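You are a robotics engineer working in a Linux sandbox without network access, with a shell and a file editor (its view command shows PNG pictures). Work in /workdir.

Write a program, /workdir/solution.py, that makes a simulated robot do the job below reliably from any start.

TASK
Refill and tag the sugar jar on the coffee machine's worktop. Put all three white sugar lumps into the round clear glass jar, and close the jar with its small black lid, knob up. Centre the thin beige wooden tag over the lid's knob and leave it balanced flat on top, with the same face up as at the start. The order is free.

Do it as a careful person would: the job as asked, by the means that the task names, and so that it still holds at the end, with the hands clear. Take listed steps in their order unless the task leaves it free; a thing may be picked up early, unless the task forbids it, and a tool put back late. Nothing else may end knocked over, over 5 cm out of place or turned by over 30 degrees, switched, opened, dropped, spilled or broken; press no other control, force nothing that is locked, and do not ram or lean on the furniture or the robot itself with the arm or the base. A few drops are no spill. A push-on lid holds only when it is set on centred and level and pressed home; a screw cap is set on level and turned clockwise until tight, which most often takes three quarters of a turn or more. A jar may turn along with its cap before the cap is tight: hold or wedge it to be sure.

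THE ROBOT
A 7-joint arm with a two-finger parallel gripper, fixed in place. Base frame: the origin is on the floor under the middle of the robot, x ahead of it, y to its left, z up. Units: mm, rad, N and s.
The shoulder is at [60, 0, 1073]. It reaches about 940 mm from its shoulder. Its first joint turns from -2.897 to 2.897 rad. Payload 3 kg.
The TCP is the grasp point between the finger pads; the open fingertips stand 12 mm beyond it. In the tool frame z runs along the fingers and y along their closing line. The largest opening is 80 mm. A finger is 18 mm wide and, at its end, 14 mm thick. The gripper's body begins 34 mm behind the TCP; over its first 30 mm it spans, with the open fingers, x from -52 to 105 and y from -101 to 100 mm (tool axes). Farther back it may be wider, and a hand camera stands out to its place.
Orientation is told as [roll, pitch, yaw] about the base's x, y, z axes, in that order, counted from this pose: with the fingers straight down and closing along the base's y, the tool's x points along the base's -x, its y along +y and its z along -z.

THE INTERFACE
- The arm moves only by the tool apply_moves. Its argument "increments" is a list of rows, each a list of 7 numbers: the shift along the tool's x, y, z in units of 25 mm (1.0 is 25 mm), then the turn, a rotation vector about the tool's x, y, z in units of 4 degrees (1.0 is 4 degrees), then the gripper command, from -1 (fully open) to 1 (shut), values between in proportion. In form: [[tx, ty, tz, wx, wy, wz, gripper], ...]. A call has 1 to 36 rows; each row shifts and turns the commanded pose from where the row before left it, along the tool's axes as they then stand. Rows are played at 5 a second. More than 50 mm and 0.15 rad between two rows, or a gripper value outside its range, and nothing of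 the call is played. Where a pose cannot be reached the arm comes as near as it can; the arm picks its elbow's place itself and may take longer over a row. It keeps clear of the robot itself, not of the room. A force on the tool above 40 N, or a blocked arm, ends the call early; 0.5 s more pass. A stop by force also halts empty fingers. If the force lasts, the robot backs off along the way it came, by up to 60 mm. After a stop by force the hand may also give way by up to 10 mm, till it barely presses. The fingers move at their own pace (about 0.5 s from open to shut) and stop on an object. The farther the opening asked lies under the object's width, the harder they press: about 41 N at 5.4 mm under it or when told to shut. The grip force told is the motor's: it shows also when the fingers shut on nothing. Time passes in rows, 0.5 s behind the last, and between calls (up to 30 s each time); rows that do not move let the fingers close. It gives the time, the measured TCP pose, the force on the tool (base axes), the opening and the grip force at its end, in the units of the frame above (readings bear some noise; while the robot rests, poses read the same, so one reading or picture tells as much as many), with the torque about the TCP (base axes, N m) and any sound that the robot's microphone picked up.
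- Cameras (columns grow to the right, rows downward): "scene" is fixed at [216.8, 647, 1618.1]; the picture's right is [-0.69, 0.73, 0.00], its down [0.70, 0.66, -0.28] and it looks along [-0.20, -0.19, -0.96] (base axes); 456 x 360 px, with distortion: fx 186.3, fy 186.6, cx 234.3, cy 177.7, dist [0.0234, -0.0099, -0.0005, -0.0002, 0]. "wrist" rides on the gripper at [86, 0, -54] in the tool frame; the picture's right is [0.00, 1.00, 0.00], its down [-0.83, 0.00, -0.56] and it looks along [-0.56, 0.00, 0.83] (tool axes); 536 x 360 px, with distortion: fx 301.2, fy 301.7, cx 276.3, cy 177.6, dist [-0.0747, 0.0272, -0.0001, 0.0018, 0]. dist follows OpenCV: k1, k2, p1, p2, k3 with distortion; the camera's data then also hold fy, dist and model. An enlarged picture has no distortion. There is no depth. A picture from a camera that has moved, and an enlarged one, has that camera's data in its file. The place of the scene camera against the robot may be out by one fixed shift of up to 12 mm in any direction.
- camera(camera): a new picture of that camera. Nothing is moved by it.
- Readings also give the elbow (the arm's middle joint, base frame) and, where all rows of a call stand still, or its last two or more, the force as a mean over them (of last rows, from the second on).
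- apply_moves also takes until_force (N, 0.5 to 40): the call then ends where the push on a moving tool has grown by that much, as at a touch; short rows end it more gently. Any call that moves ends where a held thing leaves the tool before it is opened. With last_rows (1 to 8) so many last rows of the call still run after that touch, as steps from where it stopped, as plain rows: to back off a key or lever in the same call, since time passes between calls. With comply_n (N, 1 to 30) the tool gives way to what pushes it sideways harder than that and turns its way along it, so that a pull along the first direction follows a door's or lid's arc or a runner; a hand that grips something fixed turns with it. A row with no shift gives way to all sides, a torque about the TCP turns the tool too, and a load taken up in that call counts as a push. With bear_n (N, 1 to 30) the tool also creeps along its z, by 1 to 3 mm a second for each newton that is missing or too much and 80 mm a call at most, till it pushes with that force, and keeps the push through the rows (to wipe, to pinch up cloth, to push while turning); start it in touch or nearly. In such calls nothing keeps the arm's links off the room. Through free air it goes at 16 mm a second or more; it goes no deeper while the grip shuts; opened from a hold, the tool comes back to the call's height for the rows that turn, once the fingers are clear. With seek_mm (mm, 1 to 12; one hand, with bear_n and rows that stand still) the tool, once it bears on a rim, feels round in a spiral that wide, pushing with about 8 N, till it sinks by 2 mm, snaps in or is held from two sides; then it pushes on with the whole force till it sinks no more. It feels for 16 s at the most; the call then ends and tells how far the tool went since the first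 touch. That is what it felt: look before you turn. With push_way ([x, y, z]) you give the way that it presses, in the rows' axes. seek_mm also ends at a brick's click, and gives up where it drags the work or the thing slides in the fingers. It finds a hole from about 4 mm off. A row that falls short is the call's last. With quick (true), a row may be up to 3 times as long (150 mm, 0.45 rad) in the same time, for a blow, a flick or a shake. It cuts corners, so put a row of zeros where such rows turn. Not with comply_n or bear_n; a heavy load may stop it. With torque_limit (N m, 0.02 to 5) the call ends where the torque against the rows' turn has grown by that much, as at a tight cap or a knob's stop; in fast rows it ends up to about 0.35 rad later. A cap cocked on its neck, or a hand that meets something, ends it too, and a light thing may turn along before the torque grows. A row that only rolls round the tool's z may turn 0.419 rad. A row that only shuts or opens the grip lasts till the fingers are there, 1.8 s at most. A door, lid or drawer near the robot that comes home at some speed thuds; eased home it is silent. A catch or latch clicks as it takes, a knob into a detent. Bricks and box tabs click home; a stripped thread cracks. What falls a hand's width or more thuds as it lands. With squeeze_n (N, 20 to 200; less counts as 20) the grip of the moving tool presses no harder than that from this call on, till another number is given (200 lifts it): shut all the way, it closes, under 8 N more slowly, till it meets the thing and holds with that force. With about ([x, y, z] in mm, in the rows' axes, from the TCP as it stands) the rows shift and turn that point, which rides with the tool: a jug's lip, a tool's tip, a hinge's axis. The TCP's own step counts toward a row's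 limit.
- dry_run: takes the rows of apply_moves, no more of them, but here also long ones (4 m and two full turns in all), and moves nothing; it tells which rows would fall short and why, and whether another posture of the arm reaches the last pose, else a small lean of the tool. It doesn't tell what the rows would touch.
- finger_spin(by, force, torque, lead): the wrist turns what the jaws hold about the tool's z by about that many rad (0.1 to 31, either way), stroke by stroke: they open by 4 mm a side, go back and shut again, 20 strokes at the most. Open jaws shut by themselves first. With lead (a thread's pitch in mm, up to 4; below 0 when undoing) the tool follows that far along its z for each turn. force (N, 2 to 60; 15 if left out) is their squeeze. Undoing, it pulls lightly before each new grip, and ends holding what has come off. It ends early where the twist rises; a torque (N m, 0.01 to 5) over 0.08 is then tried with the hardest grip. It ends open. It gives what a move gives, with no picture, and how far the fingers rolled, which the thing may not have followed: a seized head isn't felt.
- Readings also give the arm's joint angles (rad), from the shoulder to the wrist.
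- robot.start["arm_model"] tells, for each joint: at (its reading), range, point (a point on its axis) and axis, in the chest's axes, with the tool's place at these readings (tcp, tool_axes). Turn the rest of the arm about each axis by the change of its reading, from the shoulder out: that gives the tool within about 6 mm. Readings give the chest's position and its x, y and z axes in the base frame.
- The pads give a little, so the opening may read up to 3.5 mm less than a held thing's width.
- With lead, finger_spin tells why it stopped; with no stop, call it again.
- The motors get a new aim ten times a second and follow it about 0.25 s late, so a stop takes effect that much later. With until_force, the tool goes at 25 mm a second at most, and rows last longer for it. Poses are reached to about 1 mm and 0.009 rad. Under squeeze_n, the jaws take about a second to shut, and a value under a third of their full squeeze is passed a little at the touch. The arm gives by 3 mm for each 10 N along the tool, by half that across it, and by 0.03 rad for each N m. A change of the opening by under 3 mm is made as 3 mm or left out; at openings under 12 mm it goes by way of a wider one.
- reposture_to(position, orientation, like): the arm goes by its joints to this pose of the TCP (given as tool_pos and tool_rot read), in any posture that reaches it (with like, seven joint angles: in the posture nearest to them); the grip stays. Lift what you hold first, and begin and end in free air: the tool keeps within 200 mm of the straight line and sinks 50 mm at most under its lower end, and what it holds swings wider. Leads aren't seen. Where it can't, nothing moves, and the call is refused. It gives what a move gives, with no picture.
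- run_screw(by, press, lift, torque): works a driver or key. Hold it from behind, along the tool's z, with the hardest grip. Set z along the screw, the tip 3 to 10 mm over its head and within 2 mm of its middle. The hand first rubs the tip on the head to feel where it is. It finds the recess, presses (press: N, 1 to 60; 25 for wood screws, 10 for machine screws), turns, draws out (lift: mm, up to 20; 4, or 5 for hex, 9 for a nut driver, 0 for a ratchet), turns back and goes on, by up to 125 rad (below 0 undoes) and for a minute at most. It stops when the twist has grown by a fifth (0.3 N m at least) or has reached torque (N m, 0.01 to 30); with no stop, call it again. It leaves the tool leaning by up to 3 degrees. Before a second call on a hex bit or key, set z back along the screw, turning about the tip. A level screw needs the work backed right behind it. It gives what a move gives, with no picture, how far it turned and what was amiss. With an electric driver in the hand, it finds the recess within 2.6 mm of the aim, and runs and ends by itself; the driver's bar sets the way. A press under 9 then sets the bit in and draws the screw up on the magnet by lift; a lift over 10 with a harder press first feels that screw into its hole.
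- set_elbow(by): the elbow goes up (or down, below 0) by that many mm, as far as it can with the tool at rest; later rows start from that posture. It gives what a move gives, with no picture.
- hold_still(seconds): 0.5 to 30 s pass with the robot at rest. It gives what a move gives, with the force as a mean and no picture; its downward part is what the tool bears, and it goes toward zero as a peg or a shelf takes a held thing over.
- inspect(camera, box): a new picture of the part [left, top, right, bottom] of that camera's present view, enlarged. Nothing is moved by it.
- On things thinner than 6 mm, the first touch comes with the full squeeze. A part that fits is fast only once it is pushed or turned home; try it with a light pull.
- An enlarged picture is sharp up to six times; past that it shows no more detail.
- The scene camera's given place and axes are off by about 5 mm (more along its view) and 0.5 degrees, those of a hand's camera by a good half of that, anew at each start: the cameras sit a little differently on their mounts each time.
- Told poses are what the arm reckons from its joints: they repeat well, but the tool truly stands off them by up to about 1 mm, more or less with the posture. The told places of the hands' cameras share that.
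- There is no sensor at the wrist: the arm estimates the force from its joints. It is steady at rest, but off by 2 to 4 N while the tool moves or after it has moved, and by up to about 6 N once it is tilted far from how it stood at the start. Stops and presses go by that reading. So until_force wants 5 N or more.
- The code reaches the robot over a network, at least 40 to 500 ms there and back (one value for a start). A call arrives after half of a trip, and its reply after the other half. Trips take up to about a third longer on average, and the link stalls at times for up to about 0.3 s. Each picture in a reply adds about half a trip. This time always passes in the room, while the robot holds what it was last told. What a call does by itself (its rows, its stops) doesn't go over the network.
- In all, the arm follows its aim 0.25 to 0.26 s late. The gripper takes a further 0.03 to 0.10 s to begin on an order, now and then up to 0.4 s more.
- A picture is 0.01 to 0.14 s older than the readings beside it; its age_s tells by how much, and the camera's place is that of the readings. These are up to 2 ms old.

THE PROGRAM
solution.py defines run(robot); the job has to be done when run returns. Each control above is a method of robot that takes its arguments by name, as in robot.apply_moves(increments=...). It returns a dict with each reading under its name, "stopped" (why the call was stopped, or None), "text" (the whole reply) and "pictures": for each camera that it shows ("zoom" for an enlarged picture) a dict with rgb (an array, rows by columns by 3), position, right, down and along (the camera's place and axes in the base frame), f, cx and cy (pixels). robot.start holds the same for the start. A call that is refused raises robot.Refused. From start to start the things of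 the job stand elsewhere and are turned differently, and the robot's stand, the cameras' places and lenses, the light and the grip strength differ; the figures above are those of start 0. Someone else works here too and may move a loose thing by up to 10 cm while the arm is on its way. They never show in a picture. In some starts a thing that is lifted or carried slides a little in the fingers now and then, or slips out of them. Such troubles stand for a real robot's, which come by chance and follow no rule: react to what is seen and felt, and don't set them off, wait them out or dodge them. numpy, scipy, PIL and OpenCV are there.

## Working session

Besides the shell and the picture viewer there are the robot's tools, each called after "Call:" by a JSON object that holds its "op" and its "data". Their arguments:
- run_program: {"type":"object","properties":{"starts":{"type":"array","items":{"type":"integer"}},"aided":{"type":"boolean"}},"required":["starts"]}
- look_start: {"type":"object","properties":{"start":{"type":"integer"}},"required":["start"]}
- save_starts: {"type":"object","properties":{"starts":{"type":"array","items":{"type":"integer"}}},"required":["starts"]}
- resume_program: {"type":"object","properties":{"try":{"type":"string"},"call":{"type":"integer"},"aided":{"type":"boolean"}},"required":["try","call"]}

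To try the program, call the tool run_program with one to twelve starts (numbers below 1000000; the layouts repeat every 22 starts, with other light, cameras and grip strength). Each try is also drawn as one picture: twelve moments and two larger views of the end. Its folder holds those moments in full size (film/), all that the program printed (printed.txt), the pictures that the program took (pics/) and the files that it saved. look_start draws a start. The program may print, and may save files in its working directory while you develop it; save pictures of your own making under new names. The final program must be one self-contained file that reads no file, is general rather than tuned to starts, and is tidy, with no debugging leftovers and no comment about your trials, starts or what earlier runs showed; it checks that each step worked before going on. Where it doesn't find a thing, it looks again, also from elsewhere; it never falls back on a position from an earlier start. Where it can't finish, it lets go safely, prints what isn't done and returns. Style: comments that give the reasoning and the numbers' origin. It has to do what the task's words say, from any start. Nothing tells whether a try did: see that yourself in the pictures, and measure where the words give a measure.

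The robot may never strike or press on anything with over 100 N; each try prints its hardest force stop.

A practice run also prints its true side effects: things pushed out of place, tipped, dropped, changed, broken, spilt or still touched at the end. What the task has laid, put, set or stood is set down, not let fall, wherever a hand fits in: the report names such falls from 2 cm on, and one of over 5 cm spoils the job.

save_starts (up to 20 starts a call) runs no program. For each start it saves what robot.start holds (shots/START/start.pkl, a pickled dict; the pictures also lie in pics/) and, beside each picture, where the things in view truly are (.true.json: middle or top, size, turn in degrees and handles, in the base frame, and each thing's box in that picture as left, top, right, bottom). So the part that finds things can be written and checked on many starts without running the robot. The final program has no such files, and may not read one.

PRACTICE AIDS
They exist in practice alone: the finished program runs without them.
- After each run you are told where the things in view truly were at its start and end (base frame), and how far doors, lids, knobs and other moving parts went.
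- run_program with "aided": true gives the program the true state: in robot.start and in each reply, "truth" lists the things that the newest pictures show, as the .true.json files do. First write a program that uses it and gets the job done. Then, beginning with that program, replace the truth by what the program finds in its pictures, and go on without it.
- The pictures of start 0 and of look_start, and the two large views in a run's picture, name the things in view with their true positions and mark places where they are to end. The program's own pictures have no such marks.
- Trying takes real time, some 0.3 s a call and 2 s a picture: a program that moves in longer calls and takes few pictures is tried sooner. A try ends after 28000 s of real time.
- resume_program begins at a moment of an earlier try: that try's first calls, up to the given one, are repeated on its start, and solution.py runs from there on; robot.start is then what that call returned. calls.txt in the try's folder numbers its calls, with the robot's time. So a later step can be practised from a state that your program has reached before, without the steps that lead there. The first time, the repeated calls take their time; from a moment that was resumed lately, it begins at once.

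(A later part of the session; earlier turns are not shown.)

```bash
cd /workdir && cat src/e_see.py
```

```text
# -------------------------------------------------------------------------------------- seeing

class View:
    """A picture of the hand camera. mount holds the TCP's place in the camera's own axes, and
    the turn by which those are off from the told ones; without it the told camera counts."""

    def __init__(self, picture, pose, opening, mount=None):
        self.picture, self.pose, self.opening = picture, pose, opening
        self.rgb = picture["rgb"].astype(np.float32)
        self.grey = self.rgb.mean(2)
        self.focus = np.array([picture["f"], picture.get("fy", picture["f"])])
        self.centre = np.array([picture["cx"], picture["cy"]])
        self.dist = np.array(picture.get("dist", np.zeros(5)), float)
        self.remount(mount)
        # Where the picture shows more than the fingers; 5 px are left for the mount's error.
        self.free = np.zeros(self.grey.shape, np.uint8)
        self.free[3:-3, 3:-3] = 1
        for finger in np.split(fingers(opening), 2):
            for part in (finger[finger[:, 2] > -10], finger[finger[:, 2] < -5]):
                self.cover(part @ axes_of(pose).T + pose[:3])

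    def remount(self, mount):
        told = np.column_stack([self.picture[axis] for axis in ("right", "down", "along")])
        left, _, right = np.linalg.svd(told)
        self.place, self.axes = np.array(self.picture["position"]), left @ right
        if mount is not None:
            self.axes = self.axes @ turn(mount[3:])
            self.place = self.pose[:3] - self.axes @ mount[:3]

    def cover(self, points):
        hull = cv2.convexHull(self.project(points).round().astype(np.int32))
        cv2.fillConvexPoly(self.free, hull, 0)
        cv2.polylines(self.free, [hull], True, 0, 9)

    def past(self, thing):
        """The same view, less what the thing hides."""
        view = copy.copy(self)
        view.free = self.free.copy()
        view.cover(thing.placed(thing.corners()))
        return view

    def project(self, points):
        local = (points - self.place) @ self.axes
        x, y = np.moveaxis(local[..., :2] / np.maximum(local[..., 2:], 1e-2), -1, 0)
        k1, k2, p1, p2, k3 = self.dist
        r2 = np.minimum(x * x + y * y, 3)
        gain = 1 + r2 * (k1 + r2 * (k2 + r2 * k3))
        bent = [x * gain + 2 * p1 * x * y + p2 * (r2 + 2 * x * x),
                y * gain + 2 * p2 * x * y + p1 * (r2 + 2 * y * y)]
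        return (np.stack(bent, -1) * self.focus + self.centre).clip(-1e4, 1e4)

    def rays(self, pixels):
        """Directions in the camera's own axes."""
        flat = cv2.undistortPoints(((pixels - self.centre) / self.focus)[:, None], np.eye(3),
                                   self.dist)[:, 0]
        return np.column_stack([flat, np.ones(len(flat))])

    def sample(self, image, pixels):
        return cv2.remap(image, np.float32(pixels), None, cv2.INTER_LINEAR)

    def flatten(self, grid):
        """The picture on a grid of places, and where the grid is in view."""
        pixels = self.project(grid)
        return self.sample(self.rgb, pixels), self.sample(self.free, pixels) > 0

    def sees(self, points, room, things):
        """Which of the points lie in the picture, with nothing known before them."""
        seen = self.sample(self.free, self.project(points)[None])[0] > 0
        way = self.place - points
        length = np.linalg.norm(way, axis=1)[:, None, None]
        line = points[:, None] + way[:, None] * np.linspace(0, 1, 30)[1:, None] ** 2
        line += way[:, None] / length * 3
        gaps = [room.distance(line, [Room.TRAY] + Room.BREWER) + 3]
        gaps += [thing.distance(line) for thing in things]
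        return seen & (np.min(gaps, axis=(0, 2)) > 0)


def level_grid(frame, u, v, h, mm=1.0):
    """Places on a level plane, for these ranges in a room's axes."""
    across, along = np.meshgrid(np.arange(*u, mm), np.arange(*v, mm))
    return np.stack([across, along, np.full_like(across, h)], -1) @ frame.axes.T + frame.origin


def pattern_axes(half, mm, yaw):
    """The coordinates of a square pattern's pixels, turned by yaw."""
    x, y = np.meshgrid(*[np.arange(-(half // mm), half // mm + 1) * mm] * 2)
    return x * np.cos(yaw) + y * np.sin(yaw), y * np.cos(yaw) - x * np.sin(yaw)


def ripple(view, grid, fine, coarse):
    """The flattened picture's detail between two sizes (in pixels), whatever the light."""
    rgb, seen = view.flatten(grid)
    bright = np.log(rgb.mean(2) + 20)
    detail = cv2.GaussianBlur(bright, (0, 0), fine) - cv2.GaussianBlur(bright, (0, 0), coarse)
    seen = cv2.erode(np.uint8(seen), np.ones((7, 7), np.uint8)) > 0
    return detail * seen, seen


def peak(scores):
    """The highest score, and its (row, column) to a fraction of a pixel."""
    place = np.array(np.unravel_index(scores.argmax(), scores.shape))
    exact = place.astype(float)
    for axis, step in enumerate(np.eye(2, dtype=int)):
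        if 0 < place[axis] < scores.shape[axis] - 1:
            before, top, after = (scores[tuple(place + k * step)] for k in (-1, 0, 1))
            exact[axis] += (before - after) / min(2 * (before - 2 * top + after), -1e-9)
    return scores.max(), exact


def find_grille(views, frame, half, yaws, mm):
    """The room, from the drip grille's ten bright bars, and how well they match (0 to 1).
    The search covers a square about the frame's origin, and these turns from its axes."""
    # The bars are 100 mm long and 11 mm apart; their middle lies 64.5 mm from the tray's front.
    grid = level_grid(frame, (-half, half), (64.5 - half, 64.5 + half), 20.5, mm)
    image = sum(ripple(view, grid, 0.7, 5 / mm)[0].clip(-0.25, 0.25) for view in views)
    # A faint chequer keeps the parts out of view from matching.
    image += np.float32(np.indices(image.shape).sum(0) % 2 - 0.5) * 0.03
    best = (0, None, 0)
    for yaw in yaws:
        u, v = pattern_axes(70, mm, yaw)
        bars = -np.cos(v * 2 * np.pi / 11) * (np.abs(u) < 50) * (np.abs(v) < 55)
        score, place = peak(cv2.matchTemplate(image, np.float32(bars - bars.mean()),
                                              cv2.TM_CCORR_NORMED))
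        if score > best[0]:
            best = (score, place + 70 // mm, yaw)
    score, (row, column), yaw = best
    middle = frame.at(column * mm - half, row * mm + 64.5 - half, 0)
    room = Room(middle, frame.yaw + yaw)
    if room.axes[:, 1] @ middle < 0:    # the wall is on the side away from the robot
        room = Room(middle, room.yaw + np.pi)
    return Room(room.at(0, -64.5, 0), wrap(room.yaw)), score


def solve(misfit, values, spread, scale):
    """Least squares from these values on. Each value is taken to lie within about its spread of
    zero, and misfits well over scale count for little."""
    for _ in range(4):
        miss = misfit(values)
        slope = np.column_stack([misfit(values + step) - miss
                                 for step in np.diag(spread) / 100]) * 100
        weighted = slope.T / (1 + (miss / scale) ** 2)
        values = values - spread * np.linalg.solve(weighted @ slope + np.eye(len(values)),
                                                   weighted @ miss + values / spread)
    return values


def speckle_pairs(views, room, reach):
    """For each two views, the rays on which both see the same patches of the worktop."""
    grid = level_grid(room, (-285, 340), (-185, 150), 0)
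    flat = [ripple(view, grid, 1.2, 8) for view in views]
    half, edge = 20, 20 + reach
    pairs = []
    for i, j in itertools.combinations(range(len(views)), 2):
        matches = []
        for row, column in itertools.product(*(range(edge, n - edge, 25) for n in grid.shape[:2])):
            small = np.s_[row - half:row + half + 1, column - half:column + half + 1]
            large = np.s_[row - edge:row + edge + 1, column - edge:column + edge + 1]
            # Strong contrast comes from things that stand above the worktop.
            if (flat[i][1][small].all() and flat[j][1][large].all()
                    and np.abs(flat[i][0][small]).max() < 0.7):
                score, place = peak(cv2.matchTemplate(flat[j][0][large], flat[i][0][small],
                                                      cv2.TM_CCOEFF_NORMED))
                if score > 0.8 and np.abs(place - reach).max() < reach - 0.5:
                    here = grid[row, column]
                    matches.append((here, here + room.axes[:, :2] @ (place[::-1] - reach)))
        if matches:
            pairs.append([(view, view.rays(view.project(places))) for view, places
                          in zip((views[i], views[j]), np.swapaxes(matches, 0, 1))])
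    return pairs


def calibrate(views, room):
    """The camera's mount and the worktop's height. The fingers in the pictures tell where the
    camera sits; its turn and the height are those at which the views agree on the speckle."""
    seen = []
    for view in views:
        pads = fit(Thing("pads", view.pose[:3], axes_of(view.pose)), [view], room, [],
                   np.array([5, 5, 5, 0.003, 0.0002, 0.0002]), axes_of(view.pose))
        if pads.score > 0.8:
            seen.append((pads.foot - view.place) @ view.axes)
    if not seen:
        raise Trouble("the fingers aren't to be seen")
    tcp = np.median(seen, axis=0)

    def on_top(view, rays, top):
        rays = rays @ view.axes.T
        return (view.place + rays * (top - view.place[2]) / rays[:, 2:])[:, :2].ravel()

    def misfit(values):
        for view in views:
            view.remount(np.r_[tcp, values[:3]])
        top = room.top + values[3]
        # A view's patches share the error of its told pose, so each counts as if 6 mm unsure.
        return np.concatenate([on_top(*a, top) - on_top(*b, top) for a, b in pairs]) / 6

    values = np.zeros(4)
    for reach in (12, 4):
        pairs = speckle_pairs(views, Room(room.at(0, 0, values[3]), room.yaw), reach)
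        if sum(len(pair[0][1]) for pair in pairs) < 60:
            raise Trouble("the views of the worktop don't agree")
        values = solve(misfit, values, np.array([0.004, 0.004, 0.004, 20]), reach / 20)
        misfit(values)
    return np.r_[tcp, values[:3]], room.top + values[3]


def outline(thing, view):
    """Points on the thing's outline in this view and the outline's way there, in its own axes."""
    if thing.kind == "jar":
        points = circle(RIM_R, RIM_H, 72)
        return points, np.cross(UP, points) / RIM_R
    if thing.kind == "pads":
        # Where each dark pad meets its pale finger: along the finger, and across the pad's heel.
        ends = np.array([[[7.7, 9.7, 9], [8.8, 9.7, -4.5]], [[7.5, 8.1, -6.1], [-7.5, 8.1, -6.1]]])
        ends = ends + [0, view.opening / 2, 0]
        ends = np.vstack([ends, ends * [1, -1, 1]])
        return (np.vstack([np.linspace(a, b, 14) for a, b in ends]),
                np.repeat(ends[:, 1] - ends[:, 0], 14, axis=0) / 15)
    corners = thing.corners()
    pixels = view.project(thing.placed(corners))
    order = cv2.convexHull(np.float32(pixels), returnPoints=False)[:, 0]
    points, ways = [], []
    for a, b in zip(order, np.roll(order, -1)):
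        count = int(np.clip(np.linalg.norm(pixels[b] - pixels[a]) / 3, 1, 20))
        way = corners[b] - corners[a]
        points += [corners[a] + way * share for share in np.linspace(0.05, 0.95, count + 2)[1:-1]]
        ways += [way / max(np.linalg.norm(way), 1e-9)] * count
    return np.array(points), np.array(ways)


def find_edges(thing, view, reach, room, others):
    """Looks across the thing's outline, up to reach mm either way, for its edge.
    Returns, for each point in view: the point, the edge's pixel, the normal and the contrast."""
    points, ways = outline(thing, view)
    places = thing.placed(points)
    seen = view.sees(places, room, others) | (thing.kind == "pads")
    if seen.sum() < 5:
        return None
    pixels = view.project(places)
    normals = (view.project(thing.placed(points + ways * 0.1)) - pixels)[:, ::-1] * [1, -1]
    normals /= np.linalg.norm(normals, axis=1)[:, None] + 1e-9
    normals *= np.sign(((pixels - pixels.mean(0)) * normals).sum(1))[:, None]
    points, pixels, normals = points[seen], pixels[seen], normals[seen]
    scale = view.focus[0] / np.linalg.norm(places.mean(0) - view.place)     # pixels to the mm
    if thing.kind == "jar":
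        # The bead shows as a bright line 3.5 mm wide.
        width = max(1.4 * scale, 1.0)
        x = np.arange(-int(width * 12), int(width * 12) + 1) / 4 / width
        kernel = (1 - x * x) * np.exp(-x * x / 2)
    else:
        x = np.arange(-12, 13) / 4
        kernel = x * np.exp(-x * x / 2) * (1 if thing.kind in ("lid", "pads") else -1)
    kernel = (kernel - kernel.mean()) / np.abs(kernel).sum() * 2
    count = int(max(reach * scale, 1.5) * 4)
    offsets = np.arange(-count - len(x) // 2, count + len(x) // 2 + 1) / 4
    profile = view.sample(view.grey, pixels[:, None] + normals[:, None] * offsets[:, None])
    windows = np.lib.stride_tricks.sliding_window_view(profile, len(x), axis=1)
    response = windows @ kernel
    best = response.argmax(1)
    rows = np.arange(len(best))
    contrast = response[rows, best] / (windows.mean(2)[rows, best] + 20)
    contrast[(best == 0) | (best == 2 * count)] = 0
    return points, pixels + normals * (best - count)[:, None] / 4, normals, contrast


# How far a thing may be off its guess: shifts along, and turns about, three axes.
STANDING = np.array([6, 6, 0.02, 0.0002, 0.0002, 0.3])      # flat on what bears it
PERCHED = np.array([6, 6, 3, 0.05, 0.05, 0.3])              # on the jar, perhaps askew
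# In the tool's axes: a held thing may slide between the pads, and swing about their line.
HELD = np.array([6, 0.3, 3, 0.01, 0.1, 0.01])


def fit(thing, views, room, others, spread=STANDING, axes=np.eye(3), reach=6):
    """The thing moved until its outline lies on the edges in the pictures, with its score."""
    least = {"jar": 0.1, "lid": 0.15}.get(thing.kind, 0.25)     # contrast that counts as an edge

    def changed(change):
        return thing.changed(axes @ change[:3], axes @ change[3:])

    def misses(change):
        now = changed(change)
        return [((view.project(now.placed(points)) - pixels) * normals).sum(1)
                for view, points, pixels, normals, _ in marks]

    def misfit(change):
        return np.concatenate([miss * (mark[4] > least)
                               for miss, mark in zip(misses(change), marks)])

    change = np.zeros(6)
    for span in (reach, reach / 2, reach / 4, 0.8):
        marks = [(view, find_edges(changed(change), view, span, room, others)) for view in views]
        marks = [(view, *found) for view, found in marks if found]
        if not marks:
            return None
        change = solve(misfit, change, spread, 0.3 + span / 2)
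    found = changed(change)
    # A box needs most of its outline in view; of a round thing, an arc tells enough.
    needed = 0.3 if thing.size is None else 0.6
    shares = []
    for miss, (view, points, *_, contrast) in zip(misses(change), marks):
        near = 1.0 + 0.4 * view.focus[0] / np.linalg.norm(found.foot - view.place)
        hits = np.sum((np.abs(miss) < near) & (contrast > least))
        shares.append(hits / max(len(points), needed * len(outline(found, view)[0])))
    # Glare may spoil a view, so the better half of the views tells the score.
    found.score = np.mean(sorted(shares)[len(shares) // 2:])
    return found


# For each kind: the height above its foot at which it is looked for, and the turns to try.
SEARCH = {"lump": (8, [0]), "tag": (4, np.arange(0, np.pi, 0.175)), "jar": (RIM_H, [0]),
          "lid": (8, np.arange(8) * np.pi / 4), "coaster": (COASTER_H, [0])}


def contrast_pattern(kind, yaw, mm):
    """Weights for the kind's bright parts, less those for the dark ones next to them."""
    u, v = pattern_axes({"lump": 24, "coaster": 68}.get(kind, 54), mm, yaw)
    radius = np.hypot(u, v)
    if kind == "lump":
        bright, dark = radius < 7, np.abs(radius - 20) < 3
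    elif kind == "tag":
        outside = np.maximum(np.abs(u) - TAG[0] / 2, np.abs(v) - TAG[1] / 2)
        bright, dark = np.abs(outside + 5) < 3, np.abs(outside - 5) < 3
    elif kind == "jar":
        bright, dark = np.abs(radius - RIM_R) < 2, np.abs(np.abs(radius - RIM_R) - 5) < 1.5
    elif kind == "lid":
        # On the jar, the glass shows on the side toward the camera alone.
        bright, dark = (np.abs(radius - LID_R - 5) < 3) & (u > 10), radius < LID_R - 3
    else:
        bright, dark = np.abs(radius - COASTER_R + 5) < 3, np.abs(radius - COASTER_R - 6) < 3
    return np.float32(bright / bright.sum() - dark / dark.sum())


def propose(kind, view, room, level, count):
    """Where in this view the kind, standing at this height, looks likeliest to be."""
    mm = 1.5
    height, yaws = SEARCH[kind]
    grid = level_grid(room, (-350, 400), (-250, 300), level + height, mm)
    rgb, seen = view.flatten(grid)
    bright = np.log(rgb[..., 2 if kind == "lump" else 0] + 20)
    bright[~seen] = np.log(60)      # about the worktop's own brightness
    scores = np.array([cv2.filter2D(bright, -1, contrast_pattern(kind, yaw, mm)) for yaw in yaws])
    best = scores.max(0) * (room.inset(grid) > 0)
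    found = []
    for _ in range(count):
        row, column = np.unravel_index(best.argmax(), best.shape)
        if best[row, column] < (0.15 if kind == "jar" else 0.4):
            break
        yaw = room.yaw + yaws[scores[:, row, column].argmax()]
        found.append(Thing(kind, grid[row, column] - UP * height, turn(UP * yaw)))
        cv2.circle(best, (int(column), int(row)), int(14 / mm), 0, -1)
    return found


def fit_lump(lump, views, room, others):
    """The best fit among the lump's turns, standing flat or on its side."""
    fits = []
    for size, yaws in ((LUMP, (0, 0.52, 1.05)), (LUMP[[0, 2, 1]], (0, 0.79, 1.57, 2.36))):
        for yaw in yaws:
            guess = Thing("lump", lump.foot, turn(UP * (lump.yaw + yaw)), size)
            fits.append(fit(guess, views, room, others))
        best = max(fits, key=lambda found: found.score if found else 0)
        if best is None or not 0.45 < best.score < 0.9:
            break
    return best


SURE = {"lump": 0.7, "tag": 0.6, "jar": 0.55, "lid": 0.35, "coaster": 0.6}


def find(kind, views, room, others, level=0.0):
    """All things of this kind that stand at this height in the views, the surest first."""
    found, tried = [], []
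    for view in views:
        for guess in propose(kind, view, room, level, 8 if kind == "lump" else 2):
            if (any(guess.apart(thing) < 4 for thing in tried)
                    or any(guess.apart(thing) < 12 for thing in found)):
                continue
            tried.append(guess)
            thing = (fit_lump if kind == "lump" else fit)(guess, views, room, others)
            if thing and thing.score > SURE[kind] and all(thing.apart(old) > 10 for old in found):
                found.append(thing)
    return sorted(found, key=lambda thing: -thing.score)
```

```bash
cd /workdir && cat src/f_job.py
```

```text
# ------------------------------------------------------------------------------------- the job

# Places to look over the worktop from: u, v, h, yaw from facing the wall, pitch. The first three
# show all of it; the others look behind things, and vary the posture for the calibration.
LOOKOUTS = [(0, -230, 365, 0, 0), (170, -170, 300, 0.7, 0), (-170, -190, 300, -0.7, 0),
            (-170, -60, 230, 0, 0.3), (-30, -180, 200, 0, -0.35), (190, -60, 230, 0, 0.3)]
HOVER = 120.0   # this far back from a grasp, the fingertips are above the jar
ZERO = np.zeros(6)


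def grasps(thing, room):
    """The poses in which the thing may be taken, each with how awkward it is."""
    if thing.kind == "lump":
        # Up to 0.4 rad askew, the shutting pads turn a lump square to themselves.
        yaws = [(thing.yaw + k * np.pi / 2 + off, abs(off)) for k in range(4)
                for off in (0, -0.2, 0.2, -0.4, 0.4)]
        # With more roll than this the higher pad would pass over the lump.
        pitches, rolls = np.linspace(-0.7, 0.7, 9), (0, -0.1, 0.1)
    elif thing.kind == "tag":
        yaws, pitches, rolls = [(thing.yaw, 0), (thing.yaw + np.pi, 0)], (0, -0.15, 0.15), [0]
    else:
        yaws, pitches, rolls = [(room.facing + k * np.pi / 6, 0) for k in range(12)], [0], [0]
    found = []
    for (yaw, askew), pitch, roll in itertools.product(yaws, pitches, rolls):
        pose = np.r_[thing.foot, yaw, pitch, roll]
        if thing.kind == "lid":
            pose[2] += LID_H - 4        # the pads cover the knob down to 3 mm above the disc
        else:
            # The pads' ends take the thing's middle, with the fingertips 3 mm off the worktop.
            pose = backed(shifted(pose, UP * thing.size[2] / 2), 8)
            pose[2] = thing.foot[2] + 3 - (fingers(30) @ axes_of(pose).T)[:, 2].min()
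        cost = abs(pitch) + 4 * abs(roll) + 1.5 * askew + 0.1 * abs(wrap(yaw - room.facing))
        found.append((cost, pose))
    return found


def pose_over(place, yaw, held):
    """The pose at which a held thing (given for the ZERO pose) stands level on the place."""
    x, y, z = FINGERS_DOWN @ held.axes[:, 2]
    pose = np.array([0, 0, 0, yaw, np.arctan2(x, np.hypot(y, z)), np.arctan(y / z)])
    return shifted(pose, place - held.carried(ZERO, pose).foot)


class Job:
    # For each kind: the opening to come with, the squeeze, and the widths that tell of a good hold.
    GRIPS = {"lump": (30, 20, (9, 20)), "lid": (36, 35, (13, 20)), "tag": (62, 20, (43, 51))}

    def __init__(self, robot):
        self.robot = robot
        self.arm = Arm(robot)
        self.chain = Chain(robot.start)
        self.mount = None
        self.room = None
        self.things = []        # what stands about, as last seen
        self.held = None        # what is in the fingers, as it would lie with the hand at ZERO
        self.filled = 0
        self.closed = self.tagged = False

    # ---- looking

    def look(self, box=None):
        self.arm.rest()
        reply = (self.robot.camera(camera="wrist") if box is None
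                 else self.robot.inspect(camera="wrist", box=box))
        picture, = reply["pictures"].values()
        return View(picture, self.arm.pose, self.arm.opening, self.mount)

    def all(self, kind):
        return [thing for thing in self.things if thing.kind == kind]

    def the(self, kind):
        if not self.all(kind):
            raise Trouble(f"the {kind} isn't to be seen")
        return self.all(kind)[0]

    def others(self, *things):
        return [other for other in self.things if other not in things]

    def replace(self, old, new):
        self.things = self.others(old) + [new]
        return new

    def first_views(self):
        """The start's picture; then, for as long as asked, pictures all round."""
        arm = self.arm
        yield View(self.robot.start["pictures"]["wrist"], arm.pose, arm.opening, self.mount)
        # Nothing is known of the room yet. So the hand draws back toward the shoulder, stays
        # high, and turns about the wrist, 200 mm above it.
        shoulder = self.chain.points[0]
        x, y, _ = arm.pose[:3] - shoulder
        bearing, reach = np.arctan2(y, x), np.hypot(x, y)
        wrist = arm.pose[:3] + UP * 200 - np.array([x, y, 0]) * np.clip(1 - 400 / reach, 0, 0.15)
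        for pitch, turns in ((-0.3, (0, 0.8, 1.6, -0.8, -1.6)), (0.1, (-1.2, -0.4, 0.4, 1.2))):
            for yaw in bearing + np.array(turns):
                pose = backed(np.r_[wrist, yaw, pitch, 0], -200)
                pose[3] += 2 * np.pi * np.round((arm.pose[3] - yaw) / (2 * np.pi))
                if self.chain.follow(arm.joints, steps(arm.pose, pose, 30, 0.2)):
                    arm.sweep([pose])
                    yield self.look()
                    yield self.look([134, 70, 402, 250])    # far off, the bars blur unless enlarged

    def find_room(self):
        for view in self.first_views():
            frame = Room(np.r_[view.pose[:2], USUAL_TOP], 0)
            self.room, score = find_grille([view], frame, 760, np.arange(0, np.pi, 0.06), 2)
            # Other things match by up to 0.35.
            if score > 0.45:
                break
        else:
            raise Trouble("the coffee machine isn't to be seen")
        views = self.look_round(LOOKOUTS[:3])
        self.room, score = find_grille(views, self.room, 110, np.arange(-0.07, 0.07, 0.01), 1)
        self.take_stock(views)
        views += self.look_round(LOOKOUTS[3:])
        self.mount, self.room.origin[2] = calibrate(views, self.room)
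        self.room, _ = find_grille(views, self.room, 90, np.arange(-0.03, 0.03, 0.003), 0.5)
        self.take_stock(views)

    def look_round(self, lookouts):
        views = []
        for u, v, h, yaw, pitch in lookouts:
            pose = np.r_[self.room.at(u, v, h), self.room.facing + yaw, pitch, 0]
            route = self.planner().route(self.arm.joints, self.arm.pose, pose)
            if route:
                self.arm.sweep(route[0])
                views.append(self.look())
        if not views:
            raise Trouble("there is no way to look over the worktop")
        return views

    def find_jar(self, views):
        """The open jar; or the closed one and its lid; or nothing."""
        found = find("jar", views, self.room, [])[:1]
        if not found and self.closed:
            for lid in find("lid", views, self.room, [], SEAT_H)[:1]:
                found = [Thing("jar", lid.foot - UP * SEAT_H), lid]
        return found

    def take_stock(self, views):
        room = self.room
        things = self.find_jar(views)
        self.closed = self.closed and len(things) != 1
        things += find("coaster", views, room, things)[:1]
        if not self.closed:
            things += find("lid", views, room, things, COASTER_H)[:1]
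        things += find("tag", views, room, things)[:1]
        self.things = things + [lump for lump in find("lump", views, room, things)
                                if all(thing.distance(lump.foot + UP * 6) > 3 for thing in things)]

    def confirm(self, thing, view):
        """Measures the thing again where it was last seen."""
        others = self.others(thing)
        if view.sees(thing.placed(outline(thing, view)[0]), self.room, others).mean() < 0.4:
            return thing
        found = fit(thing, [view], self.room, others)
        if found is None or found.score < 0.8 * SURE[thing.kind]:
            raise Trouble(f"the {thing.kind} is no longer where it was")
        return self.replace(thing, found)

    def mind_jar(self, view):
        """The jar is the one loose thing that is tall enough to be in the hand's way."""
        found = self.find_jar([view])
        if found and found[0].apart(self.the("jar")) > 8:
            raise Trouble("the jar is no longer where it was")

    # ---- taking and carrying

    def planner(self, *ignored, opening=None):
        load = None
        if self.held and self.held.kind != "lump":
            x, y, _ = self.held.corners().max(0)
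            load = self.held.placed(box_skin((-x, x), (-y, y), (0, 4), 12)) @ FINGERS_DOWN
        return Planner(self.chain, self.room, self.others(*ignored),
                       opening or max(self.arm.opening, self.arm.asked), load)

    def approach(self, choices, hover, *aims):
        """Of the (awkwardness, pose) choices, takes the best one that the arm can reach from
        hover(pose) without touching more than the aims. Goes to that hover, returns the pose."""
        arm, planner = self.arm, self.planner(*aims)
        # Each mm of gap that is missing to twice the least counts like 2 degrees of lean.
        ranked = [(cost + 0.035 * max(2 * planner.TIGHT - planner.hand_gap(pose), 0), pose)
                  for cost, pose in choices]
        for _, pose in sorted(ranked, key=lambda choice: choice[0]):
            line = np.vstack([hover(pose), steps(hover(pose), pose, 15, 1)])
            if all(planner.hand_gap(p) >= planner.TIGHT for p in line[::-1]):
                route = self.planner().route(arm.joints, arm.pose, hover(pose))
                if route and planner.clear(route[1], line) is not None:
                    arm.sweep(route[0])
                    return pose
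        raise Trouble(f"the hand finds no room at the {aims[0].kind}")

    def take(self, thing):
        """Goes to the thing, measuring it twice on the way, and lifts it."""
        arm = self.arm
        opening, squeeze, (narrowest, widest) = self.GRIPS[thing.kind]
        arm.grip(opening)
        hover = HOVER if thing.kind != "lid" else HOVER - 20
        grasp = self.approach(grasps(thing, self.room), lambda pose: backed(pose, hover), thing)
        for _ in range(2):
            view = self.look()
            self.mind_jar(view)
            old, thing = thing, self.confirm(thing, view)
            grasp = grasp + np.r_[thing.foot - old.foot, wrap(thing.yaw - old.yaw), 0, 0]
            line = steps(arm.pose, arm.near(grasp), 15, 0.1)
            if self.planner(thing).clear(arm.joints, line, Planner.TIGHT - 3) is None:
                raise Trouble(f"the way to the {thing.kind} is no longer clear")
            arm.go(backed(grasp, 30))
        if thing.kind == "tag":
            # The tag is thinner than heights are sure: the fingertips find the worktop by touch.
            arm.feel(shifted(grasp, -UP * 8))
            if abs(arm.pose[2] - grasp[2] + 3) > 3:
                raise Trouble("the fingers didn't come down beside the tag")
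            arm.sweep([shifted(arm.pose, UP)])
        elif arm.feel(grasp) and arm.pose[2] > grasp[2] + 2:
            raise Trouble(f"the fingers met something on the way to the {thing.kind}")
        self.held = thing.carried(arm.pose, ZERO)
        self.held.foot[1] = 0       # the fingers centre it as they shut
        arm.grip(0, squeeze_n=squeeze)
        if not narrowest < arm.opening < widest:
            raise Trouble(f"the fingers didn't get the {thing.kind}")
        self.things = self.others(thing)
        arm.sweep([backed(arm.pose, 15)], 5)
        arm.sweep([backed(arm.pose, hover - 15)], 20)
        self.check_hold()

    def check_hold(self):
        narrowest, widest = self.GRIPS[self.held.kind][2]
        if not narrowest < self.arm.opening < widest:
            raise Trouble(f"the {self.held.kind} has slipped out of the fingers")

    def jar_things(self):
        return [self.the("jar")] + (self.all("lid") if self.closed else [])

    def bring(self, height, hover, load):
        """Carries the load to hover mm above this height over the jar, wherever that is now.
        Returns the view from there."""
        room = self.room
        for _ in range(4):
            jar = self.the("jar")
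            choices = []
            for yaw in np.arange(-8, 8) * np.pi / 8:
                # Edges show best with the dark worktop, not the floor, behind jar and load.
                behind = room.inset(jar.foot + turn(UP * (room.facing + yaw))[:, 0] * 150)
                choices.append((0.1 * abs(yaw) - min(behind, 60) / 600,
                                pose_over(jar.foot + UP * height, room.facing + yaw, load)))
            self.approach(choices, lambda pose: shifted(pose, UP * hover), *self.jar_things())
            self.check_hold()
            view = self.look()
            if self.measure_jar(view.past(self.held.carried(ZERO, view.pose))):
                return view
            self.seek_jar()
        raise Trouble("the jar doesn't stay in its place")

    def measure_jar(self, view):
        """Measures the jar by its rim, or by its lid. Returns whether it stood where expected."""
        old = self.jar_things()
        found = fit(old[-1], [view], self.room, [])
        if found is None or found.score < SURE[found.kind]:
            return False
        self.things = self.others(*old) + [found]
        if self.closed:
            self.things.append(Thing("jar", found.foot - UP * SEAT_H))
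        return True

    def seek_jar(self):
        """Looks for the jar from higher up, with the load kept over the worktop."""
        u, v, _ = self.room.local(self.the("jar").foot)
        for lookout in ((u, min(v + 30, -40), 260, 0, 0.1), (u, -150, 260, 0, 0),
                        (u / 2, -120, 300, -u / 400, 0)):
            found = self.find_jar([view.past(self.held.carried(ZERO, view.pose))
                                   for view in self.look_round([lookout])])
            if found:
                self.things = self.others(*self.jar_things()) + found
                return
        raise Trouble("the jar isn't to be seen")

    def measure_held(self, view):
        """Where the load lies in the fingers now: it may have slid, or swung about the pads."""
        guess = self.held.carried(ZERO, view.pose)
        found = fit(guess, [view], self.room, [], HELD, axes_of(view.pose), 8)
        if found is None or found.score < SURE[guess.kind] * 0.8:
            raise Trouble(f"the {guess.kind} isn't to be seen in the fingers")
        self.held = found.carried(view.pose, ZERO)
        self.held.score = found.score

    def let_go(self, by, rise):
        self.arm.grip(self.arm.opening + by)
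        self.held = None
        self.arm.sweep([shifted(self.arm.pose, UP * 10)], 4)
        self.arm.sweep([shifted(self.arm.pose, UP * (rise - 10))], 15)

    # ---- the three steps

    def add_lump(self):
        arm = self.arm
        if not self.held:
            self.take(min(self.all("lump"), key=lambda lump: lump.apart(self.the("jar"))))
        # The fingers widen behind their pads, and meet the rim with the TCP 19 mm below it.
        # So the hand goes no deeper than 12 mm, and it is centred rather than the lump.
        hand = Thing("lump", ZERO[:3])
        self.bring(JAR_H - 12, 60, hand)
        inside = pose_over(self.the("jar").foot + UP * (JAR_H - 12), arm.pose[3], hand)
        arm.go(shifted(inside, UP * 40))
        if arm.feel(inside) and arm.pose[2] > inside[2] + 6:
            raise Trouble("the fingers met the jar's rim")
        self.check_hold()
        self.let_go(5, 60)
        self.filled += 1
        self.confirm(self.the("jar"), self.look())

    def set_on_jar(self, height, hover, force):
        """Centres the load over the jar and lowers it until it bears.
        Returns by how much it then stands too high."""
        arm = self.arm
        view = self.bring(height, hover, self.held)
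        for _ in range(2):
            self.measure_held(view)
            seat = pose_over(self.the("jar").foot + UP * height, arm.pose[3], self.held)
            arm.go(shifted(seat, UP * 12))
            view = self.look()
        if not arm.feel(shifted(seat, -UP * 8), force, 2):
            raise Trouble(f"the {self.held.kind} met nothing to stand on")
        return arm.pose[2] - seat[2]

    def close_jar(self):
        if not self.held:
            self.take(self.the("lid"))
        if self.set_on_jar(SEAT_H, 40, 12) > 3:
            raise Trouble("the lid doesn't sink into the jar")
        self.let_go(14, 40)
        self.closed = True
        self.things.append(Thing("lid", self.the("jar").foot + UP * SEAT_H))
        self.look()

    def place_tag(self):
        if not self.held:
            self.take(self.the("tag"))
        if self.set_on_jar(KNOB_H, 27, 6) > 4:
            raise Trouble("the tag doesn't lie on the knob")
        tag = self.held.carried(ZERO, self.arm.pose)
        self.let_go(14, 27)
        self.tagged = True
        self.things.append(tag)
        self.look()

    def withdraw(self):
        """Back along the fingers, the way the hand came, till the fingertips are above the jar."""
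        arm = self.arm
        rise = self.room.top + JAR_H + TIP + 45 - arm.pose[2]
        if rise > 0:
            arm.feel(backed(arm.pose, rise), 20, 5)

    def recover(self):
        arm = self.arm
        if self.held:
            try:
                self.check_hold()
            except Trouble:
                self.held = None
        if not self.held and arm.asked == 0:
            arm.grip(arm.opening + 10)
        self.withdraw()
        if not self.held:
            self.take_stock(self.look_round(LOOKOUTS[:3]))

    def work(self):
        self.find_room()
        peeked = False
        for _ in range(12):
            try:
                if not self.closed and (self.held.kind == "lump" if self.held else self.all("lump")):
                    self.add_lump()
                elif not peeked:
                    peeked = True
                    u, v, _ = self.room.local(self.the("jar").foot)
                    self.look_round([(u, v + 80, 150, 0, 0.45), (u, v + 100, 130, 0, 0.55)])
                elif not self.closed:
                    self.close_jar()
                elif not self.tagged:
                    self.place_tag()
                else:
                    break
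            except Trouble as trouble:
                print(f"Setback: {trouble}.")
                self.recover()
        self.look_round(LOOKOUTS[:1])


def run(robot):
    job = Job(robot)
    try:
        job.work()
    except Trouble as trouble:
        print(f"Not done: {trouble}.")
```

```bash
cd /workdir && cat dev/aid.py dev/lib.py dev/t10.py dev/t11.py dev/sheet.py dev/crop.py; ls runs; ls runs/009_start3 runs/009_start3/*
```

```text
# ======================= development logging (not part of the final program)
import pickle, time, traceback
np.set_printoptions(precision=1, suppress=True, linewidth=200)
LOG = []
KIND = {'sugar lump': 'lump', 'sugar lump jar': 'jar', 'wooden jar tag': 'tag', 'sugar jar lid': 'lid'}
STATE = {}
DBG = open('dbg.txt', 'w')
_print = print
def print(*a, **k): _print(*a, file=DBG, flush=True)


class Spy:
    def __init__(s, r): s.r = r; s.start = r.start; s.Refused = r.Refused; s.truth = None; s.n = 0
    def __getattr__(s, name):
        def call(**kw):
            out = getattr(s.r, name)(**kw); s.n += 1
            if name in ('camera', 'inspect'): s.truth = out.get('truth'); s.pic = list(out['pictures'].values())[0]
            elif out.get('stopped') or 'heard' in out['text']:
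                print(f'  [{s.n}] stop:', str(out.get('stopped'))[:70], out['tool_pos'], 'w', out['gripper_width'], [l for l in out['text'].split('\n') if 'heard' in l])
            return out
        return call


def show(t, room): return f"{t.kind}{room.local(t.foot)} y{np.degrees(wrap(t.yaw - room.yaw)):.0f} t{np.degrees(t.tilt):.1f} s{t.score:.2f}"
def true_things(T):
    T = T['things'] if isinstance(T, dict) else T
    return [(KIND[t['name']], np.array([*t['centre'][:2], t['foot_top_z'][0]]), t['yaw'], t['tilt']) for t in T or [] if t['name'] in KIND]
def err(job, t):
    c = [x for x in true_things(job.robot.truth) if x[0] == t.kind]
    if not c: return ''
    x = min(c, key=lambda x: np.linalg.norm(x[1] - t.foot))
    return f" err{t.foot - x[1]} truetilt {x[3]}"


_look = Job.look
def look(self, box=None):
    v = _look(self, box)
    import inspect as I
    who = '/'.join(f.function for f in I.stack()[1:6] if f.function not in ('wrapped', 'work', 'run', '_run'))
    LOG.append(dict(tag=who, pic=v.picture, rd={k: x for k, x in self.arm.reading.items() if k != 'pictures'}, truth=self.robot.truth, mount=self.mount,
                    room=self.room and (self.room.origin.copy(), self.room.yaw), call=self.robot.n, closed=self.closed,
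                    things=[(t.kind, t.foot, t.axes, t.size) for t in self.things], held=self.held and (self.held.kind, self.held.foot, self.held.axes, self.held.size)))
    for k, p, yaw, tilt in true_things(self.robot.truth):
        old = STATE.setdefault(k, [])
        if not any(np.linalg.norm(p - o) < 2.5 for o in old):
            if old and not (self.held and self.held.kind == k and np.linalg.norm(p - v.pose[:3]) < 60) and (k != 'lump' or len(old) >= 3):
                print(f'  TRUTH new place: {k} {self.room.local(p)} tilt {tilt} (look {len(LOG) - 1})')
            old.append(p)
        if self.held and self.held.kind == k and np.linalg.norm(p - v.pose[:3]) < 60:
            print(f'  TRUTH in hand: {k} {(p - v.pose[:3]) @ axes_of(v.pose)} tilt {tilt} w {self.arm.opening} (look {len(LOG) - 1})')
    return v
Job.look = look


def spy(name, after):
    f = getattr(Job, name)
    def wrapped(self, *a, **k):
        out = f(self, *a, **k)
        print(f'[{self.robot.n}|{len(LOG) - 1}|{self.arm.reading["time_s"]:.0f}s] {name}:', after(self, out, *a))
        return out
    setattr(Job, name, wrapped)


def posetxt(j, p): return None if p is None else f"{j.room.local(p[:3])} {np.degrees([wrap(p[3] - j.room.facing), p[4], p[5]])}"
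spy('take_stock', lambda j, o, *a: '; '.join(show(t, j.room) for t in j.things))
spy('find_room', lambda j, o: f"{j.room.origin} {np.degrees(j.room.yaw):.2f} mount {j.mount[:3]} {np.degrees(j.mount[3:]).round(2).tolist()}")
spy('confirm', lambda j, o, *a: show(o, j.room) + err(j, o))
spy('approach', lambda j, o, *a: posetxt(j, o))
spy('take', lambda j, o, t: f"{t.kind} w {j.arm.opening}")
spy('measure_jar', lambda j, o, *a: f"{o} " + show(j.jar_things()[-1], j.room) + err(j, j.jar_things()[-1]))
spy('seek_jar', lambda j, o, *a: show(j.jar_things()[-1], j.room) + err(j, j.jar_things()[-1]))
spy('measure_held', lambda j, o, v: f"{j.held.foot @ FINGERS_DOWN} tilt {np.degrees(j.held.tilt):.1f} s{j.held.score:.2f}" + err(j, j.held.carried(ZERO, v.pose)))
spy('set_on_jar', lambda j, o, *a: f"{o:.1f}")
def show_truth(robot): return ''
_run = run
def run(robot):
    try: _run(Spy(robot))
    except Exception: print(traceback.format_exc()); _print('EXCEPTION')
    finally: pickle.dump(LOG, open('log.pkl', 'wb')); print('cpu', time.process_time()); print('END', show_truth(robot))
import sys,time,pickle,glob; sys.path.insert(0,'dev'); sys.path.insert(0,'.')
from truth import *
exec(''.join(open(f).read() for f in sorted(glob.glob('src/*.py'))))
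np.set_printoptions(precision=2,suppress=True,linewidth=200)
KIND={'sugar lump':'lump','sugar lump jar':'jar','wooden jar tag':'tag','sugar jar lid':'lid'}
def tthings(T):
    T=T['things'] if isinstance(T,dict) else T
    return [Thing(KIND[t['name']],[*t['centre'][:2],t['foot_top_z'][0]],turn(UP*np.radians(t['yaw']))) for t in T if t['name'] in KIND]
def world(s):
    T=[]
    for k in (s%22,s%22+22):
        try:
            for n in tthings(truth(k)):
                if not any(o.kind==n.kind and o.apart(n)<4 for o in T): T.append(n)
        except FileNotFoundError: pass
    lid=[t for t in T if t.kind=='lid'][0]
    room=Room(np.r_[lid.foot[:2],915]+lid.axes@[-260,0,0],lid.yaw)
    return room,T+[Thing('coaster',[*lid.foot[:2],915])]
def load(run):
    L=pickle.load(open(f'runs/{run}/log.pkl','rb')); return L
def mkview(l,mount=None): return View(l['pic'],pose_of(l['rd']),l['rd']['gripper_width'],l['mount'] if mount is None else mount)
def lroom(l): return Room(*l['room'])
def mkview(l,mount=None): return View(l['pic'],pose_of(l['rd']),l['rd']['gripper_width'],mount)
def recal(L):
    S=[l for l in L if 'find_room' in l['tag'] and 'look_round' in l['tag']]
    V=[mkview(l) for l in S]; room=lroom(L[-1]); room.origin[2]=915
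    m,room.origin[2]=calibrate(V,room); room,_=find_grille(V,room,90,np.arange(-.03,.03,.003),.5); return m,room,V
def nearest(l,t):
    c=[x for x in tthings(l['truth']) if x.kind==t.kind]; return min(c,key=lambda x:x.apart(t)) if c else None
exec(open('dev/lib.py').read())
def match_held_lid(guess,view):
    axes=axes_of(view.pose)
    points,ways=outline(guess,view)
    t=np.linspace(0,1,3,endpoint=False)[:,None,None]-1/3
    points=(points+ways*t*6).reshape(-1,3); ways=np.tile(ways,(3,1))
    knob=circle(KNOB_R,LID_H-.5,48); far=(guess.placed(knob)-guess.foot)@axes[:,0]<-6
    points=np.vstack([points,knob[far]]); ways=np.vstack([ways,np.cross(UP,knob[far])/KNOB_R])
    px=view.project(guess.placed(points)); n=(view.project(guess.placed(points+ways*.1))-px)[:,::-1]*[1,-1]; n/=np.linalg.norm(n,axis=1)[:,None]
    seen=view.sample(view.free,px[None])[0]>0
    seen&=((guess.placed(points)-guess.foot)@axes[:,0]>-12)|(points[:,2]>20)
    points,n=points[seen],n[seen]
    shade=np.median(view.sample(view.grey,view.project(guess.placed(circle(26,12)))[None])[0][(guess.placed(circle(26,12))-guess.foot)@axes[:,0]>5])
    image=np.minimum(view.grey,1.5*shade+10)/(shade+20)
    local=(guess.placed(points)-view.pose[:3])@axes
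    best=np.zeros(3)
    for blur,step,count in((1.5,1,(12,8,9)),(1,.3,(7,7,7))):
        sm=cv2.GaussianBlur(image,(0,0),blur); g=np.dstack([cv2.Sobel(sm,-1,1,0),cv2.Sobel(sm,-1,0,1)])/8*blur*2.5
        C=best+np.array(list(itertools.product(*[range(-c,c+1) for c in count])))*[.8,.8,.025]*step
        c,s=np.cos(C[:,2:]),np.sin(C[:,2:])
        P=np.stack([c*local[:,0]+s*local[:,2]+C[:,:1],np.broadcast_to(local[:,1],(len(C),len(local))),c*local[:,2]-s*local[:,0]+C[:,1:2]],-1)
        G=view.sample(g,view.project(P@axes.T+view.pose[:3]))
        sc=np.sqrt(np.abs((G*n).sum(-1))).mean(1)-.0*np.abs(C/[8,8,.2]).sum(1)
        best=C[sc.argmax()]
    R=turn(axes[:,1]*best[2]); f=Thing('lid',view.pose[:3]+R@(guess.foot-view.pose[:3])+axes@[best[0],0,best[1]],R@guess.axes); f.score=sc.max()/np.median(sc); f.raw=sc.max()
    return f
rng=np.random.default_rng(0)
if __name__=='__main__':
 for run in('009_start1','009_start3','009_start10','008_start0','008_start12'):
    L=load(run); m=L[-1]['mount'] if run[:3]=='009' else recal(L)[0]
    I=[i for i,l in enumerate(L) if l['held'] and l['held'][0]=='lid']
    for i in I[:5]:
        l=L[i]; v=mkview(l,m); g=Thing(*L[I[0]]['held']); t=nearest(l,g.carried(ZERO,v.pose)); out=''
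        for k in range(3):
            h=g.carried(ZERO,v.pose); A=axes_of(v.pose)
            if k: h=h.changed(A@(rng.uniform(-4,4,3)*[1,0,1]),A[:,1]*rng.uniform(-.1,.1))
            t0=time.time(); f=match_held_lid(h,v); out+=f' | {(f.foot-t.foot)@A} {np.degrees(f.tilt):.1f} {f.raw:.2f}'
        print(run[4:],i,[x['tilt'] for x in l['truth'] if x['name']=='sugar jar lid'],out)
 print(time.time()-t0)
exec(open('dev/lib.py').read())
L=load('009_start10'); room=lroom(L[-1])
V=[mkview(l,l['mount']) for l in L[32:35]]
for l,v in zip(L[32:35],V):
    for g in propose('lid',v,room,SEAT_H,3):
        f=fit(g,V,room,[]); print(room.local(g.foot),f and (room.local(f.foot),round(f.score,2)))
import pickle,sys,cv2,numpy as np
def sheet(ims,out,cols=3,W=600,H=400,labels=None):
    o=[]
    for i,im in enumerate(ims):
        s=min(W/im.shape[1],H/im.shape[0]); r=cv2.resize(im,None,fx=s,fy=s,interpolation=cv2.INTER_AREA if s<1 else cv2.INTER_CUBIC)
        c=np.zeros((H,W,3),np.uint8); c[:r.shape[0],:r.shape[1]]=r[:H,:W]
        if labels: cv2.putText(c,str(labels[i]),(4,16),0,.55,(0,255,0),1)
        o.append(c)
    while len(o)%cols:o.append(np.zeros((H,W,3),np.uint8))
    cv2.imwrite(out,np.vstack([np.hstack(o[i:i+cols]) for i in range(0,len(o),cols)]))
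if __name__=='__main__':
    L=pickle.load(open(sys.argv[1],'rb')); idx=[int(x) for x in sys.argv[3:]] or range(len(L))
    sheet([L[i]['pic']['rgb'][...,::-1] for i in idx],sys.argv[2],labels=[f"{i} {L[i]['tag']}" for i in idx])
import cv2,numpy as np
def crop(rgb,box,s=4,gamma=.7,grid=10,polys=(),cam=None):
    l,t,r,b=box; im=(255*(rgb[t:b,l:r,::-1]/255.)**gamma).astype(np.uint8); im=cv2.resize(im,None,fx=s,fy=s,interpolation=cv2.INTER_CUBIC)
    T=lambda p:(np.asarray(p)-[l,t]+.5)*s-.5
    if grid:
        for x in range(-(-l//grid)*grid,r,grid):
            X=int(T([x,0])[0]); cv2.line(im,(X,0),(X,6),(0,255,255),1)
            if x%(2*grid)==0: cv2.putText(im,str(x),(X-12,18),0,.4,(0,255,255),1)
        for y in range(-(-t//grid)*grid,b,grid):
            Y=int(T([0,y])[1]); cv2.line(im,(0,Y),(6,Y),(0,255,255),1)
            if y%(2*grid)==0: cv2.putText(im,str(y),(8,Y+4),0,.4,(0,255,255),1)
    for P in polys:
        q=T(cam.proj(P)) if cam else T(P)
        cv2.polylines(im,[np.clip(np.round(q*16),-1e6,1e6).astype(np.int32)],False,(0,255,0),1,cv2.LINE_AA,4)
    return im
def circle(c,r,z,n=48):
    a=np.linspace(0,2*np.pi,n+1); return np.column_stack([c[0]+r*np.cos(a),c[1]+r*np.sin(a),np.full(n+1,float(z))])
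def boxl(lo,hi):
    (a,b,c),(d,e,f)=lo,hi
    return [np.array(x,float) for x in ([[a,b,c],[d,b,c],[d,e,c],[a,e,c],[a,b,c],[a,b,f],[d,b,f],[d,e,f],[a,e,f],[a,b,f]],[[d,b,c],[d,b,f]],[[d,e,c],[d,e,f]],[[a,e,c],[a,e,f]])]
def stack(rows,out):
    W=max(sum(i.shape[1] for i in r) for r in rows); o=[]
    for r in rows:
        H=max(i.shape[0] for i in r); c=np.zeros((H,W,3),np.uint8);x=0
        for i in r: c[:i.shape[0],x:x+i.shape[1]]=i; x+=i.shape[1]
        o.append(c)
    cv2.imwrite(out,np.vstack(o))
002_start1
004_start0
005_start8
006_start10
007_start10
008_start0
008_start10
008_start12
008_start3
009_start1
009_start10
009_start3
runs/009_start3/calls.txt
runs/009_start3/dbg.txt
runs/009_start3/film.png
runs/009_start3/log.pkl
runs/009_start3/printed.txt
runs/009_start3/solution.py

runs/009_start3:
calls.txt
dbg.txt
film
film.png
log.pkl
pics
printed.txt
solution.py

runs/009_start3/film:
00_0s.png
01_20s.png
02_50s.png
03_68s.png
04_92s.png
05_110s.png
06_140s.png
07_167s.png
08_198s.png
09_237s.png
10_279s.png
11_317s.png

runs/009_start3/pics:
000_scene.json
000_scene.png
000_wrist.json
000_wrist.png
003_wrist.json
003_wrist.png
007_wrist.json
007_wrist.png
011_wrist.json
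011_wrist.png
015_wrist.json
015_wrist.png
018_wrist.json
018_wrist.png
022_wrist.json
022_wrist.png
028_wrist.json
028_wrist.png
035_wrist.json
035_wrist.png
049_wrist.json
049_wrist.png
061_wrist.json
061_wrist.png
067_wrist.json
067_wrist.png
072_wrist.json
072_wrist.png
083_wrist.json
083_wrist.png
092_wrist.json
092_wrist.png
097_wrist.json
097_wrist.png
104_wrist.json
104_wrist.png
115_wrist.json
115_wrist.png
126_wrist.json
126_wrist.png
131_wrist.json
131_wrist.png
134_wrist.json
134_wrist.png
138_wrist.json
138_wrist.png
143_wrist.json
143_wrist.png
149_wrist.json
149_wrist.png
162_wrist.json
162_wrist.png
166_wrist.json
166_wrist.png
170_wrist.json
170_wrist.png
177_wrist.json
177_wrist.png
182_wrist.json
182_wrist.png
188_wrist.json
188_wrist.png
201_wrist.json
201_wrist.png
208_wrist.json
208_wrist.png
214_wrist.json
214_wrist.png
221_wrist.json
221_wrist.png
224_wrist.json
224_wrist.png
```

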